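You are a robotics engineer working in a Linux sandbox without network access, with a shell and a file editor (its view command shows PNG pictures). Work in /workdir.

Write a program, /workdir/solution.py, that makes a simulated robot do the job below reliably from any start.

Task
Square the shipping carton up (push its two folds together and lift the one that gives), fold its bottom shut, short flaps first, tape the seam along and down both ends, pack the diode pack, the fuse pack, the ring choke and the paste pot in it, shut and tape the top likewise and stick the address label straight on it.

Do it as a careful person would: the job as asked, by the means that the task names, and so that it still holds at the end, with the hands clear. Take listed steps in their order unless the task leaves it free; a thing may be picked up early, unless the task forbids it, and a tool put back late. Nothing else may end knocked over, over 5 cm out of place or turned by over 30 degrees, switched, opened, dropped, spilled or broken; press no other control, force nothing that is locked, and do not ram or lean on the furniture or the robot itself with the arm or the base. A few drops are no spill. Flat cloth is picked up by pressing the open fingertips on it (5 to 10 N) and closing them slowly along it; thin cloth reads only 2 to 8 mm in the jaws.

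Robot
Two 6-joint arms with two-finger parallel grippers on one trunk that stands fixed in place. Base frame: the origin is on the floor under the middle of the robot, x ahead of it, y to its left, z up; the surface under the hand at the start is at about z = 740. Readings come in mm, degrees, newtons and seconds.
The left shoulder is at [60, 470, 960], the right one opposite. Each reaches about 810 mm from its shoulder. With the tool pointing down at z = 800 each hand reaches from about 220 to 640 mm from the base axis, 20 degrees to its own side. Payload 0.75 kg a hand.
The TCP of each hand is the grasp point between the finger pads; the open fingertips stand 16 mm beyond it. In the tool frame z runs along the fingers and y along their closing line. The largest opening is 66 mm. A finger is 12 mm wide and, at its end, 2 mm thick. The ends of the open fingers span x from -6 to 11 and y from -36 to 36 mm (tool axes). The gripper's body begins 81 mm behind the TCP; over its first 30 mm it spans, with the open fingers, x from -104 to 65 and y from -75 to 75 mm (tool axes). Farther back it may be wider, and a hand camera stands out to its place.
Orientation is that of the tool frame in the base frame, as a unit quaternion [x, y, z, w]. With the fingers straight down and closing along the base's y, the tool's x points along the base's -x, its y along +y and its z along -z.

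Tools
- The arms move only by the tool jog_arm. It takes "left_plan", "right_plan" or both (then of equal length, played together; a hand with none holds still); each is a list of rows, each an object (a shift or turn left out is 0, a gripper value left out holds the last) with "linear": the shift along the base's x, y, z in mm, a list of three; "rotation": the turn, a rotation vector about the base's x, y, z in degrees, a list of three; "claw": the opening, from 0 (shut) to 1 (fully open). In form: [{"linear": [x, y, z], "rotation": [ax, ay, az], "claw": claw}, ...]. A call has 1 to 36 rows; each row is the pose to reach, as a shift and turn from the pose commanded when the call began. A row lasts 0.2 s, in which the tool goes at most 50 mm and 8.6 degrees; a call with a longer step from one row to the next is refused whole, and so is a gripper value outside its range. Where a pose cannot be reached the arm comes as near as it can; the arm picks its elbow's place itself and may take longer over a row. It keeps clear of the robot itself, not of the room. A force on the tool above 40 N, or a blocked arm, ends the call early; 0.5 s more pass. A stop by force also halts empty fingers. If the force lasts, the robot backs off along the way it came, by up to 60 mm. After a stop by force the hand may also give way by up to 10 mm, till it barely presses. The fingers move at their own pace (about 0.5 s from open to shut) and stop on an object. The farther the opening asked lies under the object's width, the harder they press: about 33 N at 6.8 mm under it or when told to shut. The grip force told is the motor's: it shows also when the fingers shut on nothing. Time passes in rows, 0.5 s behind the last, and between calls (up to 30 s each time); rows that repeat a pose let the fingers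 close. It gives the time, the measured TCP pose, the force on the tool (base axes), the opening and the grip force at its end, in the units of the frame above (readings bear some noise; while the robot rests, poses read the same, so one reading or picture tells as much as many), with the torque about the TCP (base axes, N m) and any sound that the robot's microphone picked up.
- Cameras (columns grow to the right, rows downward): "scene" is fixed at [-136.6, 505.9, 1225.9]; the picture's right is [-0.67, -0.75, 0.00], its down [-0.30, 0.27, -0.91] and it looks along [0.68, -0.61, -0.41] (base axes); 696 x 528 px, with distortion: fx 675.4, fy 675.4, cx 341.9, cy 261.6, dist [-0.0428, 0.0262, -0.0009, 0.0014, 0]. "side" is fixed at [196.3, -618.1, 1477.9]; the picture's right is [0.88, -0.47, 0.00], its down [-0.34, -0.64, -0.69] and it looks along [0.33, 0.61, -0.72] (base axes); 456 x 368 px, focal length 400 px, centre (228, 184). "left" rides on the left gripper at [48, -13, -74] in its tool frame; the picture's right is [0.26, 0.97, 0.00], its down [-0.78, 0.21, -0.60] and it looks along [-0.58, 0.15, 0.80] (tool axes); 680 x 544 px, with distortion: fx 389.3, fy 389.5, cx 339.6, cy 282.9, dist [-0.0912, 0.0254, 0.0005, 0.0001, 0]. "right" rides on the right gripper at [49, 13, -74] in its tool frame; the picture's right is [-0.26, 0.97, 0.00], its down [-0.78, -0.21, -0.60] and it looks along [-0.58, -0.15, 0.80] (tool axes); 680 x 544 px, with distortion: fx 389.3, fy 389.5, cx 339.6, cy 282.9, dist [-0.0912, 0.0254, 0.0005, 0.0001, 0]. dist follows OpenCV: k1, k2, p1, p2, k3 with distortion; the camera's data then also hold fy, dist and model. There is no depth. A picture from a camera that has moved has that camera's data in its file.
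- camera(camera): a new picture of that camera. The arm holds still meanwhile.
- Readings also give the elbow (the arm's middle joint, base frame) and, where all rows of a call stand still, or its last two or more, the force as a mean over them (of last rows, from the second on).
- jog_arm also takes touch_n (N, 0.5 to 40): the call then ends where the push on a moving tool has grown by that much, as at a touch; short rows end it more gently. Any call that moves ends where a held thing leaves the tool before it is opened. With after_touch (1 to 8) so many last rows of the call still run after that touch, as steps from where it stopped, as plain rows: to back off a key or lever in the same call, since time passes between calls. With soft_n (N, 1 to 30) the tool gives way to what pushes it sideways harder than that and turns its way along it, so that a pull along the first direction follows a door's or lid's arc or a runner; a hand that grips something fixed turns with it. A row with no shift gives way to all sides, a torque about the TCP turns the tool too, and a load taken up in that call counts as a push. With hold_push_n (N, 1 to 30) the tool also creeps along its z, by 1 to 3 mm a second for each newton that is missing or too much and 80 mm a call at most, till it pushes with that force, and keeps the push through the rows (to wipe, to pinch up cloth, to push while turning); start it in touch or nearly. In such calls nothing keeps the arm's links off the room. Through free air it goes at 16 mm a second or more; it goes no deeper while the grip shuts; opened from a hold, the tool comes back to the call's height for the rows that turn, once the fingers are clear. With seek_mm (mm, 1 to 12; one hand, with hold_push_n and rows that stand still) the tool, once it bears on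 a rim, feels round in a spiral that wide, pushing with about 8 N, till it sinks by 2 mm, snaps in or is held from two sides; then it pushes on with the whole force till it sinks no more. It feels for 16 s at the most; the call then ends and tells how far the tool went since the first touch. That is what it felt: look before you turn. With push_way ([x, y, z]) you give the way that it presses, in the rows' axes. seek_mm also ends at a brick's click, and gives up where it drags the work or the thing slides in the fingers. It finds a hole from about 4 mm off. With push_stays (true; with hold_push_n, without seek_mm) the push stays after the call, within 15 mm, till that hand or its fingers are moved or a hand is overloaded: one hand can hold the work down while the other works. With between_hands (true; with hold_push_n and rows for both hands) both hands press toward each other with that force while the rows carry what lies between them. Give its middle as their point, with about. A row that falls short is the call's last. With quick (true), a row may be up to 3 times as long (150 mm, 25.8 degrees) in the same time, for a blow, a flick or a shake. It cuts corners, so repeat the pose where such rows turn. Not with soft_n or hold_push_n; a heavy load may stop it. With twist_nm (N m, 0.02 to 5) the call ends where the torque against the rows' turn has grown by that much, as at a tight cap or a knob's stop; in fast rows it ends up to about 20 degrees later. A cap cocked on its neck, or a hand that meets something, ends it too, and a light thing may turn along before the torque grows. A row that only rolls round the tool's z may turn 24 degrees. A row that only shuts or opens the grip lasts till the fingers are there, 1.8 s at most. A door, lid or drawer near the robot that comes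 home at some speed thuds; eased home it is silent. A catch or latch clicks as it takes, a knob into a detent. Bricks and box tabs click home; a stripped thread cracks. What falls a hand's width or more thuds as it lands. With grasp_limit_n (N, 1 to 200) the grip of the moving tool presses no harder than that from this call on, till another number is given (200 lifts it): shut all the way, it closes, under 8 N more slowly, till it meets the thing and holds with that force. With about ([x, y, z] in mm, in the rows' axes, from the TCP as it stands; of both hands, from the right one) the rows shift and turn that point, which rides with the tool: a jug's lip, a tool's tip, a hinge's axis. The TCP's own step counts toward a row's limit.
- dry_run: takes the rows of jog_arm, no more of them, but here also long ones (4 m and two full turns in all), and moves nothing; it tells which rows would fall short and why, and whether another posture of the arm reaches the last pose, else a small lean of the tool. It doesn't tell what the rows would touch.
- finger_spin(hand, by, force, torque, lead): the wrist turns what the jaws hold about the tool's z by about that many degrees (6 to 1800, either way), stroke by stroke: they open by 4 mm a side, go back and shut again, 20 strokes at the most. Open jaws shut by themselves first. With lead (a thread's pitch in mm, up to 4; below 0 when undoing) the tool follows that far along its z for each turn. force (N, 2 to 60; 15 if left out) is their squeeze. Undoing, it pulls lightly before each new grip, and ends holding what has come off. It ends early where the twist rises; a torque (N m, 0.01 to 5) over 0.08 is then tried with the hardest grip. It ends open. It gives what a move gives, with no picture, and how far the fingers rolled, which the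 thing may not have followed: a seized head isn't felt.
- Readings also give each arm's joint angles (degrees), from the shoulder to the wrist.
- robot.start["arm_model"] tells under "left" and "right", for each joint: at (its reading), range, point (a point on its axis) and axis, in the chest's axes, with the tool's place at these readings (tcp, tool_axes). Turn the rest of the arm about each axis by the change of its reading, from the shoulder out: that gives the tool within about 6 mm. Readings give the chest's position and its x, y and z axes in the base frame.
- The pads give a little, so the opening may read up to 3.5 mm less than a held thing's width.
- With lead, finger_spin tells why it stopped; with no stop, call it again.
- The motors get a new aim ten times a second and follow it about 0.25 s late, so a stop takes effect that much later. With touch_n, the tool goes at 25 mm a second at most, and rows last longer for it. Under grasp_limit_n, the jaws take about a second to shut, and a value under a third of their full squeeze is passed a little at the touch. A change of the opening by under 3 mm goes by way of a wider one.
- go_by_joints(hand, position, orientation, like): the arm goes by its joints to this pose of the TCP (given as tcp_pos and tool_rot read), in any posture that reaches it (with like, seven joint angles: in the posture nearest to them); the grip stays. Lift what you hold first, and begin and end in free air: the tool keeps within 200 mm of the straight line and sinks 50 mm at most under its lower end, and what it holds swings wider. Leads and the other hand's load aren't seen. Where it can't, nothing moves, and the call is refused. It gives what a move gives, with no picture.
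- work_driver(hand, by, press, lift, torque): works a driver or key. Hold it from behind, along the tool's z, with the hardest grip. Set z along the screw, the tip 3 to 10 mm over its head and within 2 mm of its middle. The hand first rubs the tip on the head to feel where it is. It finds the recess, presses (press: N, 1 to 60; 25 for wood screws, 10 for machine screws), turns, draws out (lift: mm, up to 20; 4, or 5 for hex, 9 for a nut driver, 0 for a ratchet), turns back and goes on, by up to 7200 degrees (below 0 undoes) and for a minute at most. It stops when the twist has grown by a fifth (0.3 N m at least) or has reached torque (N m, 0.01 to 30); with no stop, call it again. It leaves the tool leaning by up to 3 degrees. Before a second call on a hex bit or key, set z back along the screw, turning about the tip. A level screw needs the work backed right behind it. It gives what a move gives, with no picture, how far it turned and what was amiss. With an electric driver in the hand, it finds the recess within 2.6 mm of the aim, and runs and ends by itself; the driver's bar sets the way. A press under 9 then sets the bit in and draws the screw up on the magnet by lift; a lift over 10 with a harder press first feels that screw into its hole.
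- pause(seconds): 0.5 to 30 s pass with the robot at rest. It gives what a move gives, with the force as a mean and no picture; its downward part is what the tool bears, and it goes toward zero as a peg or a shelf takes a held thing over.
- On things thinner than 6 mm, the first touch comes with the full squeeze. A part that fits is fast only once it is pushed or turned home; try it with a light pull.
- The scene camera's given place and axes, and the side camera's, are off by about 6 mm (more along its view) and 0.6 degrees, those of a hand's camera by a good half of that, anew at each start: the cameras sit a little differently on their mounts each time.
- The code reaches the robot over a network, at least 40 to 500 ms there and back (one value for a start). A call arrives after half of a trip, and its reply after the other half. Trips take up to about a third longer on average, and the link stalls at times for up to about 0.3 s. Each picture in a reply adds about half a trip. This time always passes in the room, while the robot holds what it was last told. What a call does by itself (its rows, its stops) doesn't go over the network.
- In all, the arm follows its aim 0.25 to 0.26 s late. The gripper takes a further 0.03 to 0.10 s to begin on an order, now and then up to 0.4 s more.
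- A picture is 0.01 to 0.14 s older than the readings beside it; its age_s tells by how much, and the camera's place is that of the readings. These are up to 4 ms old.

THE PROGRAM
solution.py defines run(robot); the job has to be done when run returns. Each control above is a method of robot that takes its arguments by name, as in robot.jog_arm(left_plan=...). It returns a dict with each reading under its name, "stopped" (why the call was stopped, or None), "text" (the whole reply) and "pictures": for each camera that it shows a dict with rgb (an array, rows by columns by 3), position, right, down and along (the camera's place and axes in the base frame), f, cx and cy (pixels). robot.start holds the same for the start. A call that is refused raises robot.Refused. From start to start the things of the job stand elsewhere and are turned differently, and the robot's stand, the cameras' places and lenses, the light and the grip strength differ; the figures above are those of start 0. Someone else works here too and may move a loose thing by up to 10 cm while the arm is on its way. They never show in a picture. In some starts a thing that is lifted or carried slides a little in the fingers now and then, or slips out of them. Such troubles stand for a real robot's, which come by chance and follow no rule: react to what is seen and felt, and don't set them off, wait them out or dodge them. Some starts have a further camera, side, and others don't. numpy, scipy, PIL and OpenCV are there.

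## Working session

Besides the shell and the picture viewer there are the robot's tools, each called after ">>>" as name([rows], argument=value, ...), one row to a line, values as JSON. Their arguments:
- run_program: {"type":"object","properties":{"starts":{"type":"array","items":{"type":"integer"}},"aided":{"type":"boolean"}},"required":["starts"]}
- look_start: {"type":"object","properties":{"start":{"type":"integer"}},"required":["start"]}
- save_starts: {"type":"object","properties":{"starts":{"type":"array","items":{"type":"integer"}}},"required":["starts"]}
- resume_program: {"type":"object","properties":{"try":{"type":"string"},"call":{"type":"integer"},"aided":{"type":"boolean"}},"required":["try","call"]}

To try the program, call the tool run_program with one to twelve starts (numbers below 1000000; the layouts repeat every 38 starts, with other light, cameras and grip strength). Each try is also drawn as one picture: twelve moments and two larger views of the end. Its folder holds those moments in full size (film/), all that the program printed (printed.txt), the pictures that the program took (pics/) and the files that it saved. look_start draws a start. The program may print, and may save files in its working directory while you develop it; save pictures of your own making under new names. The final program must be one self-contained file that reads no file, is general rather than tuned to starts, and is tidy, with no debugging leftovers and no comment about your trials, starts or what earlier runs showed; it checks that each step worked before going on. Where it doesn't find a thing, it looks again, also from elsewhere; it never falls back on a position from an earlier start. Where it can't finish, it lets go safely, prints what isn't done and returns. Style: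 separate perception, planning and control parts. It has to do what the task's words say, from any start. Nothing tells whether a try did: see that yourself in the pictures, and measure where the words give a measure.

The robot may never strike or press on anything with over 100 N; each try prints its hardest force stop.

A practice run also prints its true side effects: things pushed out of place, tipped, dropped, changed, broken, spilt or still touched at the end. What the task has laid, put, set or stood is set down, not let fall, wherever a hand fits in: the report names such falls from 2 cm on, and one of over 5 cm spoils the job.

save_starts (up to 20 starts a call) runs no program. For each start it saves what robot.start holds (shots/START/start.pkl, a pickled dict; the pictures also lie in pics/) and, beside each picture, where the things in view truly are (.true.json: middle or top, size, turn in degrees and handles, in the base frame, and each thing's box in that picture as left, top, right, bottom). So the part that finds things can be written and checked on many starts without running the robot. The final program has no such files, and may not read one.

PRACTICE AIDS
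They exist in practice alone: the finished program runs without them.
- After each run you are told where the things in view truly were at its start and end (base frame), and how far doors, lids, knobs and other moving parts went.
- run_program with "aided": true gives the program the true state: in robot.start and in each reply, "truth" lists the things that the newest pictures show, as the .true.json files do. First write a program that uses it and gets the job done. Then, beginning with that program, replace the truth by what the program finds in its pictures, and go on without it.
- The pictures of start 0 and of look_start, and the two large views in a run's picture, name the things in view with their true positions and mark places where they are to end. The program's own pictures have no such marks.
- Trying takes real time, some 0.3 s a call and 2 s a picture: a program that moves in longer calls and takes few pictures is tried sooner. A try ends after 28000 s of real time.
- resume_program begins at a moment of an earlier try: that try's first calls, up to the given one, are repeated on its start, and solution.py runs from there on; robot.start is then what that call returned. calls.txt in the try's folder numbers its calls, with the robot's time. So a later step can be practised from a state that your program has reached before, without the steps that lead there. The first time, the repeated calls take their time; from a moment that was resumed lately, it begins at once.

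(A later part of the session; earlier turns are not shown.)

```bash
cd /workdir && wc -l prog/*.py && ls
```

```text
   211 prog/a_geometry.py
   256 prog/b_models.py
   402 prog/c_perception.py
   168 prog/d_planning.py
   627 prog/d_stages.py
   227 prog/e_control.py
   729 prog/f_job.py
  2620 total
ba1.py
ba2.py
ba3.py
ba4.py
build.py
cr.py
dev.py
dry.py
ed.py
fake.py
g1.py
g2.py
g3.py
g4.py
g5.py
g6.py
hull.py
o.sh
off.py
pics
prog
runs
shots
show.py
solution.py
src
start0
sv.py
tmp
tools.py
```

```bash
cd /workdir && cat prog/d_stages.py
```

```text
from d_planning import *


# ======================================================================================
# Planning of the steps: where the carton is to stand, and how each hand meets it
# ======================================================================================

ENOUGH = 12.0
ROLLS = tuple(range(-180, 180, 30))
TIP = np.array([(x, y, 16.0) for x in (-2, 8) for y in (-2, 2)])
SHANK = np.array([(x, y, 0.0) for x in (-6, 11) for y in (-8, 8)])


@dataclass
class Plan:
    """For each hand a function that gives its pose, and how safe the whole is; below 0 it is not."""
    score: float
    tools: dict

    def poses(self, *sample):
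        return {hand: tool(*sample) for hand, tool in self.tools.items()}

    def ways(self, samples):
        return {hand: [tool(*sample) for sample in samples] for hand, tool in self.tools.items()}


@dataclass
class Wish:
    """One hand's part in a step: its pose as tool(value, *sample), and the values to choose from."""
    hand: str
    tool: object
    options: list
    gap: float = 0
    elbow: float = FREE_ELBOW
    load: np.ndarray = field(default_factory=lambda: NO_BALLS)
    standoff: float = STANDOFF


def plan_hands(scene, samples, cartons, *wishes, touched=('carton', 'table')):
    """Chooses for one hand after the other. cartons holds the carton's state at each sample, or is None."""
    fixed = scene.only(*(name for name in touched if name != 'carton' and name not in scene.goods))
    near = [fixed + (carton.blocks() if carton else []) for carton in cartons or [None] * len(samples)]
    plan, other = Plan(AMPLE, {}), None
    for wish in wishes:
        reach = Reach(wish.hand, scene.blocks(*touched), near, wish.gap, wish.load, wish.elbow, other)
        score, plan.tools[wish.hand] = reach.best(wish.tool, samples, wish.options, wish.standoff)
        plan.score = min(plan.score, score)
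        if score < -20:
            return Plan(score, {rest.hand: functools.partial(rest.tool, rest.options[0][1]) for rest in wishes} | plan.tools)
        balls = np.vstack([finger_balls(round(wish.gap)), wish.load, body_balls(wish.hand)])
        other = [arm_balls(wish.hand, joints, balls) for joints in postures(wish.hand, plan.ways(samples)[wish.hand])]
    return plan


@functools.cache
def stances(azimuths, leans, rolls=ROLLS):
    """Tool axes to choose from, each with a cost; the first azimuth and the first lean cost nothing."""
    return [(abs(azimuth - azimuths[0]) / 20 + abs(lean - leans[0]) / 6, leaning(azimuth, lean, roll))
            for azimuth in azimuths for lean in leans for roll in rolls]


def lowest(tool):
    return apply(tool, TIP)[:, 2].min()


def toward_shoulder(hand, point):
    return atan2(*(SHOULDER[hand] - point)[1::-1])


def clearance(scene, cartons):
    """The least distance between the carton, in any of these states, and the other things or the bench's edge."""
    points = np.array([carton.points() for carton in cartons])
    gaps = block_gaps(points, 0, scene.blocks('carton', 'table', 'stand'))
    inward = (points - scene.edge[:3, 3]) @ scene.edge[:3, 0]
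    return np.minimum(gaps, np.where(points[..., 2] < scene.table + 5, inward + 15, np.inf).min(1))


def passage(scene, way):
    """The clearance along a way; as much as is lacking at its start is forgiven until it has left there."""
    gaps = clearance(scene, way)
    return (gaps + max(ENOUGH - gaps[0], 0) * np.linspace(1.5, 0, len(way)).clip(0, 1)).min()


def slides(start, goal):
    """Ways over the bench: shifting and turning at once, shifting first, or turning first."""
    swing, shift = wrap(yaw_of(goal.frame) - yaw_of(start.frame)), goal.middle - start.middle
    even = np.linspace(0, 1, 7)
    early, late = (2 * even).clip(0, 1), (2 * even - 1).clip(0, 1)
    return [[start.moved(along * shift, around * swing) for along, around in zip(*shares)]
            for shares in ((even, even), (early, late), (late, early))]


def best_slide(scene, start, goal):
    best = (-np.inf, None)
    for way in slides(start, goal):
        if best[0] < ENOUGH:
            best = max(best, (passage(scene, way), way), key=lambda pair: pair[0])
    return best


def best_place(carton, seeds, scores, moving=4.0):
    """Where the least of scores(carton there) is highest; any move from the present place has a cost.

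    seeds are rows of x, y and yaw for the carton's middle. Returns that score and the carton there.
    """
    here = np.append(carton.middle[:2], yaw_of(carton.frame))
    best = {'value': -np.inf}

    def consider(place):
        change = place - here
        there = carton.moved(np.append(change[:2], 0), change[2]) if change.any() else carton
        cost = moving * change.any() + np.hypot(*change[:2]) / 150 + abs(change[2]) / 60
        score = ENOUGH
        for part in itertools.chain([ENOUGH], scores(there)):
            score = min(score, part)
            value = score - cost - 30 * (score < 0)
            if value <= best['value']:
                return False
        best.update(value=value, score=score, carton=there, place=place)
        return True

    for place in [here] + [np.array(seed, float) for seed in seeds]:
        consider(place)
    for size in (1, 0.5):
        steps = size * np.vstack([np.diag((24, 24, 10)), np.diag((-24, -24, -10))])
        for _ in range(6):
            if not any(consider(best['place'] + step) for step in steps):
                break
    return best['score'], best['carton']


def grid(xs, ys, yaws):
    return list(itertools.product(xs, ys, yaws))


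def plan_look(scene, hand, mount, other, point, azimuth, elevation, distance, steady):
    """A pose from which the hand's camera sees the point from about that side; if steady, at just that elevation."""
    def tool(value):
        swing, rise, far, roll = value
        ray = -(heading(azimuth + swing) * cos(elevation + rise) + Z * sin(elevation + rise))
        camera = axes_from(ray, np.cross(ray, heading(azimuth + swing) - Z)) @ rot_z(roll) @ rot_x(-15)
        return pose(camera, point - ray * distance * far) @ inverse(mount)

    options = [(abs(swing) / 8 + abs(rise) / 4 + abs(far - 1) * 20 + abs(roll) / 40, (swing, rise, far, roll))
               for swing in (-50, -25, 0, 25, 50) for rise in ((0,) if steady else (-24, -12, 0, 12)) for far in (0.8, 1, 1.3, 1.7)
               for roll in (-90, -45, 0, 45, 90, 180)]
    score, tool = Reach(hand, scene.blocks(), gap=FULL_GAP, other=[other]).best(tool, [()], options)
    return Plan(score, {hand: tool})


def plan_retreat(scene, hand, tool, gap, load, other):
    """A pose a little farther from everything, or None if the hand is clear."""
    reach = Reach(hand, scene.blocks(), gap=gap, load=load, other=[other] * 2)
    if reach.margins([[tool]])[0] > ENOUGH:
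        return None
    away = unit((tool[:3, 3] - (scene.carton.middle if scene.carton else SHOULDER[OTHER[hand]])) * (1, 1, 0) + 1e-6)
    goals = [shifted(tool, 45 * unit(way)) for way in (-tool[:3, 2], Z - tool[:3, 2], Z, away + Z, away)]
    margins = reach.margins([[goal] for goal in goals]) + reach.margins([[blend(tool, goal, 0.4)] for goal in goals])
    return goals[int(np.argmax(margins + (4, 3, 4, 0, 0)))] if margins.max() > -60 else None


# ---- Squaring up. In the carton's footing the left fold lies at x = -100 and the right one at +240.

def plan_drag(scene, way, hands):
    """Fingertips that press on the flat carton and take it along."""
    def wish(hand):
        along = 40 if len(hands) == 1 else {'left': -75, 'right': 150}[hand]
        azimuth = toward_shoulder(hand, apply(way[0].footing(), along * X))

        def tool(stance, carton):
            return touching(rot_z(azimuth) @ stance, apply(carton.footing(), (along, 0, 10)), Z)
        return Wish(hand, tool, stances((0, -30, 30), (15, 30, 42, 52), (-180, -90, 0, 90)))
    return plan_hands(scene, [(carton,) for carton in way[::2]], None, *map(wish, hands))


def leading(stance):
    """The fingertip's corner that leads along -x, and its height above the lowest one."""
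    corners_ = TIP @ stance.T
    index = np.argmin(corners_[:, 0] - 1e-3 * corners_[:, 2])
    return TIP[index], corners_[index, 2] - corners_[:, 2].min()


@functools.cache
def fold_stances(hand):
    """The folds lock unless a corner of the fingertip meets them at the height of the hinge."""
    leans, rises = {'left': ((24, 32, 40), (2.6, 4.8)), 'right': ((19, 25, 32), (0, 6))}[hand]
    return [(cost, stance) for cost, stance in stances((0, -20, 20, -40, 40), leans)
            if (SHANK @ stance.T)[:, 0].min() > (TIP @ stance.T)[:, 0].min() + 1 and rises[0] <= leading(stance)[1] <= rises[1]]


def plan_opening(scene, carton):
    """The left fingertip rests on the bench at its fold; the right one follows the fold that rises."""
    footing = carton.footing()

    def left(stance, skew, out):
        corner, rise = leading(stance)
        return footing @ with_tip_at(rot_z(180) @ stance, np.array([-LENGTH / 2 - out, 0, rise]), corner)

    def right(stance, skew, out):
        fold = np.array([LENGTH / 2 + WIDTH * cos(skew) + out, 0, BOARD + 0.8 + WIDTH * sin(skew)])
        return footing @ with_tip_at(stance, fold, leading(stance)[0])

    samples = [(FLAT, 12), (FLAT, -5), (30, -5), (60, -5), (20, 20)]
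    return plan_hands(scene, samples, [replace(carton, skew=skew) for skew, _ in samples],
                      Wish('left', left, fold_stances('left'), elbow=LOADED_ELBOW, standoff=30),
                      Wish('right', right, fold_stances('right'), standoff=30))


def plan_overbend(scene, carton):
    """The left fingertip pins a flap of the lowest wall; the right one leads the right wall past the square."""
    footing = carton.footing()

    def left(value, angle, radius, off):
        stance, along = value
        return footing @ touching(stance, np.array([along, -106, BOARD]), Z)

    def right(stance, angle, radius, off):
        outward, normal = np.array([cos(angle), 0, sin(angle)]), np.array([sin(angle), 0, -cos(angle)])
        point = np.array([LENGTH / 2, -15, BOARD]) + radius * outward + off * normal
        return footing @ with_tip_at(stance, point, leading(stance)[0])

    pins = [(cost + (40 - along) / 15, (stance, along)) for along in (40, 5, -30)
            for cost, stance in stances((-115, -135), (52, 45, 58), (-90, -60, -30, 0, 30, 60, 90))]
    samples = [(10, 165, BOARD), (30, 133, 17), (60, 133, 7), (90, 133, BOARD), (135, 133, BOARD), (60, 150, 30)]
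    return plan_hands(scene, samples, [replace(carton, skew=skew) for skew in (21, 35, 62, 90, 135, 90)],
                      Wish('left', left, pins), Wish('right', right, fold_stances('right'), standoff=30))


def squaring_scores(scene, carton):
    yield clearance(scene, [replace(carton, skew=skew) for skew in (FLAT, 90, 135)]).min()
    yield plan_opening(scene, carton).score
    yield plan_overbend(scene, carton).score
    yield plan_carry(scene, replace(carton, skew=90), stood_up(scene, carton)).score


# ---- Moving the squared carton

def stood_up(scene, carton):
    """The squared carton after a quarter turn that brings its near flaps up."""
    return Carton(flat_pose(*carton.skewed(90).middle, yaw_of(carton.frame))).on(scene.table)


def squeeze_frame(start, goal):
    """In the carton's frame: the middle between the fingertips, x toward the right hand's wall and z up.

    For a quarter turn it lies low on the side that is to rise, so that the carton's own weight turns it.
    Also returns half the width there and the angle of that turn.
    """
    rotation = start.frame[:3, :3]
    axis = int(abs(rotation[1, 1]) > 0.6 * abs(rotation[1, 0]) and abs(rotation[2, 1]) < 0.5)
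    up, rising = rotation[2].round(), goal.frame[2, :3].round()
    axes = axes_from(up, -np.sign(rotation[1, axis]) * np.eye(3)[axis])
    roll = atan2(rising @ axes[:, 1], rising @ up)
    if start.loose:
        point = 36 * rising - 28 * up
    else:
        point = rising * (84, 0, 92) - up * (48, 0, 0) + Z * (66 * abs(up[2]))
    return pose(axes, point * (abs(roll) > 1)), OUTER[axis], roll


def carry_way(scene, start, goal):
    """The carton lifted, rolled about the line between the hands, and set down."""
    grip, _, roll = squeeze_frame(start, goal)
    first, last = (carton.frame @ pose(grip[:3, :3]) for carton in (start, goal))
    swing = wrap(yaw_of(last) - yaw_of(first))
    frames = [pose(rot_z(yaw_of(first) + share * swing) @ rot_x(share * roll) @ grip[:3, :3].T,
                   (1 - share) * first[:3, 3] + share * last[:3, 3]) for share in np.linspace(0, 1, 13)]
    lifts = np.interp(range(13), (0, 7, 10, 12), (3, 16, 16, 6)) * (abs(roll) > 1)
    return [start] + [start.at(frame).on(scene.table + lift) for frame, lift in zip(frames, lifts)] + [goal]


def pivoting(rotation, point, normal):
    """Tool pose whose foremost fingertip corner, or the middle of such an edge, meets a face at the point."""
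    depths = TIP @ rotation.T @ normal
    return with_tip_at(rotation, point, np.average(TIP, 0, np.exp((depths.min() - depths) / 0.4)))


def plan_carry(scene, start, goal):
    """A fingertip on each of two opposite walls. The right hand turns with the carton, so as not to brake it."""
    grip, half, roll = squeeze_frame(start, goal)
    way = carry_way(scene, start, goal)

    def left(value, carton, out):
        held = carton.frame @ grip
        follows, stance = value
        level = rot_z(yaw_of(held if follows else start.frame @ grip))
        return pivoting(level @ stance, apply(held, -(half + out) * X), -held[:3, 0])

    def right(stance, carton, out):
        return carton.frame @ grip @ pivoting(stance, (half + out) * X, X)

    turning = abs(wrap(yaw_of(goal.frame @ grip) - yaw_of(start.frame @ grip))) > 15
    rolls = (-180, -120, -60, 0, 60, 120)
    pivots = [(cost, (follows, stance)) for follows in ((1, 0) if turning else (1,))
              for cost, stance in stances((180, 160, 200, 140, 220), (45, 35, 55, 65), rolls)]
    drivers = [(cost + abs(tilt) / 20, rot_x(tilt - roll / 2) @ stance) for tilt in (0, -15, 15, -30, 30)
               for cost, stance in stances((0,), (50, 40, 60), rolls)]
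    cartons = [way[k] for k in (0, 0, 4, 7, 10, -1, -1)]
    plan = plan_hands(scene, list(zip(cartons, (20, 0, 0, 0, 0, 0, 20))), cartons,
                      Wish('left', left, pivots, standoff=30), Wish('right', right, drivers, standoff=30))
    return Plan(min(plan.score, passage(scene, way[1::2])), plan.tools)


def plan_tumble(scene, carton):
    """Where the carton is to be after the next quarter turn that brings its shut end down."""
    def scores(there):
        yield plan_carry(scene, carton, there).score
        if carton.standing:
            yield plan_carry(scene, there, tumbled(there, way)).score

    def tumbled(start, angle):
        return start.at(start.frame @ pose(rot_y(angle))).on(scene.table)

    found = []
    for way in (90, -90):
        if tumbled(carton, way).frame[2, 2] < 0.5:
            found.append(best_place(tumbled(carton, way), (), scores, 0))
< truncated lines 318-328 >
...180))]
    return plan_hands(scene, [(carton,) for carton in way], way, Wish('right', tool, options, 30))


def reaching_scores(scene, start, goal):
    """How safely the carton gets from one place to another."""
    if goal is not start and start.pinchable:
        score, way = best_slide(scene, start, goal)
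        yield score
        yield plan_pinch(scene, way).score
    elif goal is not start and start.skew > 45:
        yield plan_carry(scene, start, goal).score
    elif goal is not start:
        yield best_slide(scene, start, goal)[0]


# ---- Folding. Flap 0 or 3 is the right hand's, flap 1 or 2 the left's.

SHORT_FLAP, LONG_FLAP = {'right': 0, 'left': 1}, {'right': 3, 'left': 2}


def on_flap(carton, index, radius=50):
    """The fingertip on the outside of a flap at any angle; the stance's azimuth counts from the wall's normal."""
    level = carton.walls()[index][0][:3, :3]
    hinged = functools.cache(functools.partial(carton.flap, index))

    def tool(stance, angle, out):
        flap = hinged(angle)
        return touching(level @ stance, apply(flap, (BOARD + out, 0, radius)), flap[:3, 0])
    return tool


def plan_short_flaps(scene, carton):
    samples = [(0, 20), (0, 0), (45, 0), (90, 0), (130, 0), (60, 0)]
    cartons = [replace(carton, up=(angle, angle, 0, 0)) for angle, _ in samples]
    return plan_hands(scene, samples, cartons, *(Wish(hand, on_flap(carton, SHORT_FLAP[hand]),
                                                      stances((0, -30, 30), (25, 20, 32, 40))) for hand in HANDS))


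def short_flap_scores(scene, carton):
    yield clearance(scene, [carton]).min()
    yield plan_short_flaps(scene, carton).score


def plan_first_long_flap(scene, carton):
    """The right fingers, spread, hold both short flaps down while the left hand folds its long flap."""
    fold = on_flap(carton, LONG_FLAP['left'])

    def spreader(stance, angle, out, height):
        return carton.frame @ with_tip_at(stance, np.array([0, -20 - sin(8) * max(height - 47, 0), height]))

    samples = [(0, 20, 130), (0, 0, 22), (45, 0, 22), (90, 0, 22), (90, 0, 130)]
    return plan_hands(scene, samples, None, Wish('right', spreader, stances((-90,), (8,), (180,)), 50, standoff=0),
                      Wish('left', lambda stance, angle, out, height: fold(stance, angle, out),
                           stances((10, -10, 30, 50), (47, 54, 40), (180, 150, -150, 120, -120, 0))))


def plan_second_long_flap(scene, carton, left):
    """The right hand folds its long flap while the left, at the pose left, keeps the other one down."""
    samples = [(0, 20), (0, 0), (45, 0), (90, 0), (45, 0)]
    cartons = [replace(carton, up=(90, 90, 90, angle)) for angle, _ in samples]
    return plan_hands(scene, samples, cartons, Wish('left', lambda *_: left, [(0, None)], standoff=0),
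                      Wish('right', on_flap(carton, LONG_FLAP['right'], 56), stances((0, -25, 25), (35, 28, 42))))


# ---- Taping. The roller runs toward the robot; a station is its place along the seam, its height
# above the top, and the gun's tilt toward the way it runs.

SHALLOW_GRIP = pose(axes_from(-Z, -X), (-190, 32, -8))
DEEP_GRIP = shifted(SHALLOW_GRIP, -22 * Z)
BALANCED = 22.0
NOSE = np.array([(ROLLER * cos(a), ROLLER * sin(a), -GUN_HALF) for a in range(0, 360, 10)])


def gun_on_nose(table, foot, yaw, pitch, tilt=0):
    """The gun with its handle raised by pitch and its roller on the bench."""
    rotation = rot_z(yaw) @ rot_y(pitch) @ rot_z(tilt)
    return pose(rotation, np.append((foot + GUN_HALF * rotation[:, 2])[:2], table - (NOSE @ rotation.T)[:, 2].min()))


def plan_raising(scene, gun):
    """The gun is drawn up on its nose; the tool is told by the share of that way, the tilt and the grip."""
    def tool(value, share, tilt, grip):
        foot, yaw = value
        drawn = min(share / 0.75, 1)
        return gun_on_nose(scene.table, (1 - drawn) * gun[:3, 3] + drawn * foot,
                           yaw_of(gun) + drawn * (yaw - yaw_of(gun)), 90 * share, tilt) @ grip

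    options = [(np.linalg.norm((x, y) - gun[:2, 3]) / 60 + abs(yaw + 90) / 15, (np.array([x, y, 0]), yaw))
               for x in (400, 450, 500) for y in (-380, -430, -480, -530) for yaw in (-90, -110, -70)]
    samples = [(share, 0, SHALLOW_GRIP) for share in (0, 0.25, 0.5, 0.75, 1)] + [(1, BALANCED, DEEP_GRIP)]
    load = moved_balls(inverse(SHALLOW_GRIP), GUN_BALLS[GUN_BALLS[:, 0] < -60])
    return plan_hands(replace(scene, gun=None), samples, None, Wish('right', tool, options, 30, 54, load, 0), touched=('table',))


def seam_frame(carton):
    return carton.frame @ flat_pose(0, 0, OUTER[2], 180)


def gun_at(carton, along, height, tilt):
    return seam_frame(carton) @ pose(rot_z(90) @ rot_y(90) @ rot_z(tilt), (along, 0, height))


def gun_wrench(tool, force):
    """What the hand has to bear for the gun's weight and for a force at its roller."""
    gun, tcp, weight = tool @ inverse(DEEP_GRIP), tool[:3, 3], GUN_WEIGHT * Z
    moment = np.cross(gun[:3, 3] - tcp, force) + np.cross(apply(gun, GUN_MIDDLE) - tcp, weight)
    return np.append(force + 1.4 * weight, moment / 1000)


def gun_way(scene, start, goal, load):
    """Poses for straight moves, on which the gun keeps hanging as it does."""
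    def tool(corners_, leg, share):
        return blend(corners_[leg], corners_[leg + 1], share)

    top = max(start[2, 3], goal[2, 3])
    options = [(rise / 30 + abs(late - 0.5) * 2, (start, shifted(via, Z * (top + rise - via[2, 3])), goal)) for rise in (0, 40, 80)
               for late in (0, 0.5, 1) for via in (blend(start, goal, late), pose(blend(start, goal, 0.5)[:3, :3], (start[0, 3], goal[1, 3], 0)),
                                                   pose(blend(start, goal, 0.5)[:3, :3], (goal[0, 3], start[1, 3], 0)))]
    samples = [(0, 0.33), (0, 0.67), (0, 1), (1, 0.33), (1, 0.67)]
    _, best = Reach('right', scene.blocks(), gap=22, load=load, elbow=54).best(tool, samples, options)
    return [best(0, 1), goal]


def plan_taping(scene, carton):
    """The right hand's tool takes a station and the share of the last tilt; the left one presses and braces."""
    def right(last_tilt, along, height, share, aside=0):
        return shifted(gun_at(carton, along, height, 5 + share * (last_tilt - 5)) @ DEEP_GRIP, -aside * carton.frame[:3, 1])

    stations = [(-140, -35, 0, 110), (-135, -35, 0), (-112, 24, 0), (-5, 13, 0), (50, 13, 0.5), (103, 13, 1),
                (128, 8, 1), (116, -44, 1), (150, -30, 0.3), (170, 60, 0.1)]
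    gun = Wish('right', right, [(0, 64), (3, 58), (6, 52)], 22, LOADED_ELBOW, moved_balls(inverse(DEEP_GRIP), GUN_BALLS), 0)
    return plan_hands(replace(scene, gun=None), stations, None, gun, touched=('carton',))


def plan_pressing(scene, carton, taping, bracing):
    """The left hand straddles the seam until the tape holds, then braces the carton beside the seam."""
    spot, gap = ((-10, 52), 0) if bracing else ((-52, 0), FULL_GAP)
    stations = [(-5, 13, 0), (50, 13, 0.5), (103, 13, 1), (116, -44, 1)] if bracing else [(-112, 24, 0), (-5, 13, 0)]

    def left(stance, *_):
        return carton.frame @ touching(stance, np.append(spot, OUTER[2]), Z)

    options = stances((90, 70, 110), (45, 38, 52), (180, 120, -120, 0)) if bracing else stances((140, 125, 160), (38, 30, 46), (180, 0))
    gun = Wish('right', lambda _, *station: taping.tools['right'](*station), [(0, None)], 22,
               load=moved_balls(inverse(DEEP_GRIP), GUN_BALLS), standoff=0)
    return plan_hands(replace(scene, gun=None), stations, [replace(carton, up=SHUT)] * len(stations), gun, Wish('left', left, options, gap))


def taping_scores(scene, carton):
    taping = plan_taping(scene, carton)
    yield taping.score
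    for bracing in (False, True):
        yield plan_pressing(scene, carton, taping, bracing).score + 4


def long_flap_scores(scene, carton):
    yield clearance(scene, [carton]).min()
    yield from taping_scores(scene, carton)
    first = plan_first_long_flap(scene, carton)
    yield first.score
    yield plan_second_long_flap(scene, carton, first.tools['left'](90, 0, 0)).score


# ---- Packing. The left hand brings each good from the tray to a spot on the bench; the right one,
# which can lean so as to pass between the flaps, puts it in. A good's frame has x along its length.

SLOTS = {'diode pack': (32, 26), 'ring choke': (22, -43), 'fuse pack': (-32, 36), 'paste pot': (-37, -43)}
PACKING_LEAN = 30


def grip_of(name, lean, roll, height, offset=0):
    """The tool in the good's frame: jaws level and across it, the wrist leaning toward +x, the tip at that height."""
    middle = (height + GOODS[name][2]) / 2
    return with_tip_at(leaning(0, lean, roll), np.array([offset - (middle - height) * sin(lean) / cos(lean), 0, height]))


def turned_goods(name, frame):
    """The frames that look alike to the hand."""
    return [frame @ flat_pose(0, 0, 0, yaw) for yaw in range(0, 360, 20 if name in ROUND else 180)]


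def plan_taking(scene, hand, name, frame, grips):
    """The tool takes a height above the good. Jaws may come in askew, as the good turns into them."""
    def tool(value, height):
        return shifted(value[0], height * Z)

    if not grips:
        return Plan(-99, {}), None
    askew = [(0, WORLD)] if name in ROUND else [(abs(yaw) / 4 + abs(tilt) / 3, pose(rot_z(yaw) @ rot_x(tilt)))
                                                for yaw in (0, -12, 12) for tilt in (0, -12, 12, -22, 22)]
    centre = pose(None, GOODS[name][2] / 2 * Z)
    options = [(cost + extra, (turned @ centre @ twist @ inverse(centre) @ grip, grip)) for cost, grip in grips
               for turned in turned_goods(name, frame) for extra, twist in askew]
    others = replace(scene, goods={other: place for other, place in scene.goods.items() if other != name})
    touched = ('table',) + ('tray',) * (scene.tray is not None)
    plan = plan_hands(others, [(0,), (50,)], None, Wish(hand, tool, options, taking_gap(name)), touched=touched)
    return plan, plan.tools[hand].args[0][1]


def taking_gap(name):
    return min(GOODS[name][1] + 20, FULL_GAP) if name in GOODS else 20


def handover_spots(scene, name):
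    """Frames on the bench with room for a good and for the right hand that takes it, each with a cost."""
    spots = [(abs(y + 90) / 100, flat_pose(x, y, scene.table, toward_shoulder('left', np.array([x, y, 0])) + swing))
             for x in (scene.edge[0, 3] + 65, 400, 460, 520) for y in (-20, -60, -100, -140, -180) for swing in (0, -25)]
    frames, blocks = np.array([frame for _, frame in spots]), scene.blocks('table', name)
    reach = Reach('right', blocks, gap=FULL_GAP)
    grip = packing_grip('ring choke')
    room = np.maximum(*(reach.margins((frames @ turned @ grip)[:, None]) for turned in (WORLD, flat_pose(0, 0, 0, 180))))
    return list(itertools.compress(spots, (room > 10) & (block_gaps(frames[:, None, :3, 3], 0, blocks) > 55)))


def plan_handover(scene, name, grips, hand='left'):
    """Where a hand sets a thing down; the tool takes a height above that place."""
    def tool(value, height):
        return shifted(value, height * Z)

    options = [(cost + extra, frame @ turned @ grip) for cost, frame in handover_spots(scene, name) for extra, grip in grips
               for turned in (WORLD, flat_pose(0, 0, 0, 180))[:1 + (hand == 'right' or name == 'label')]]
    if not options:
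        return Plan(-99, {})
    return plan_hands(scene, [(0,), (50,)], None, Wish(hand, tool, options, FULL_GAP), touched=('table',))


def handover_grips(scene, name):
    """The left hand's grips on a good, each with a cost that also tells how well it can then be set down."""
    grips = [grip_of(name, lean, roll, 4 if name == 'ring choke' else 8) for lean in (18, 26, 34, 42, 50) for roll in (0, 180)]
    scores = [plan_handover(scene, name, [(0, grip)]).score for grip in grips]
    return [(max(ENOUGH - score, 0) + index / 4, grip) for index, (score, grip) in enumerate(zip(scores, grips)) if score > 0]


def packing_grip(name):
    """High on the good and toward its outer end, so that the gripper's body just passes over the long flap."""
    return grip_of(name, PACKING_LEAN, 0, 6 if name == 'ring choke' else 13, abs(SLOTS[name][1]) - 43)


def slot_of(carton, name):
    along, across = SLOTS[name]
    return carton.frame @ flat_pose(along, across, -SHORT_HINGE, -90 * np.sign(across))


def plan_placing(scene, carton, name):
    """The hand enters steeply and near the middle, and leans over once its camera is between the flaps.

    The tool takes the height above the slot.
    """
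    along, across = SLOTS[name]
    grip, tilt = packing_grip(name), (abs(along) - 14) / 2

    def tool(_, height):
        steeper, inward, nearer = (np.interp(height, (0, 16, 36), shares) for shares in ((0, 6, 12), (0, 4, 8), (0, 0, 0.5)))
        rotation = rot_y(-np.sign(along) * tilt * (1 - nearer)) @ rot_z(-90 * np.sign(across))
        floor = -SHORT_HINGE + 4 + GOODS[name][1] / 2 * sin(tilt)
        tip = apply(pose(rotation, (along * (1 - nearer), across - np.sign(across) * inward, floor + height)) @ grip, FINGERTIP)
        return carton.frame @ with_tip_at(rotation @ rot_y(-steeper) @ grip[:3, :3], tip)

    return plan_hands(replace(scene, goods={}), [(170,), (36,), (0,)], None, Wish('right', tool, [(0, None)], FULL_GAP, standoff=0))


def packing_scores(scene, carton, names):
    yield clearance(scene, [carton]).min()
    for name in names:
        yield plan_placing(scene, carton, name).score
    yield plan_handover(replace(scene, carton=carton), 'diode pack', [(0, grip_of('diode pack', 34, roll, 8)) for roll in (0, 180)]).score


# ---- Labelling. A label's frame has x from its free end toward its far end.

def label_grip(frame, along, height, tilt):
    return frame @ with_tip_at(axes_from((cos(tilt), 0, -sin(tilt)), Y), np.array([along, 0, height]))


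def plan_peeling(scene):
    tool = label_grip(scene.label, 15 - LABEL_SIZE[0] / 2, 3, 50)
    return plan_hands(scene, [()], None, Wish('left', lambda _: tool, [(0, None)], 26), touched=('label', 'feeder'))


def label_place(carton):
    return carton.frame @ pose(None, (0, 20, OUTER[2]))


def plan_laying(scene, carton):
    """The left hand lays the label down as it hangs; the right one dabs it. Each takes its own spot."""
    place = label_place(carton)

    def right(stance, _, spot):
        return touching(stance, apply(place, spot), Z)

    samples = [((-20, 110, 40), (70, -70, 60)), ((-34, 35, 36), (70, -70, 60)), ((-42, 7, 35), (40, 0, 0)),
               ((-75, 14, 35), (40, 0, 0)), ((-110, 70, 35), (0, 0, 0))]
    return plan_hands(scene, samples, [carton] * 5, Wish('left', lambda _, station, spot: label_grip(place, *station), [(0, None)], 10, standoff=0),
                      Wish('right', right, stances((-130, -100, -70), (25, 15, 35))))


def labelling_scores(scene, carton):
    yield clearance(scene, [carton]).min()
    yield plan_laying(scene, carton).score
```

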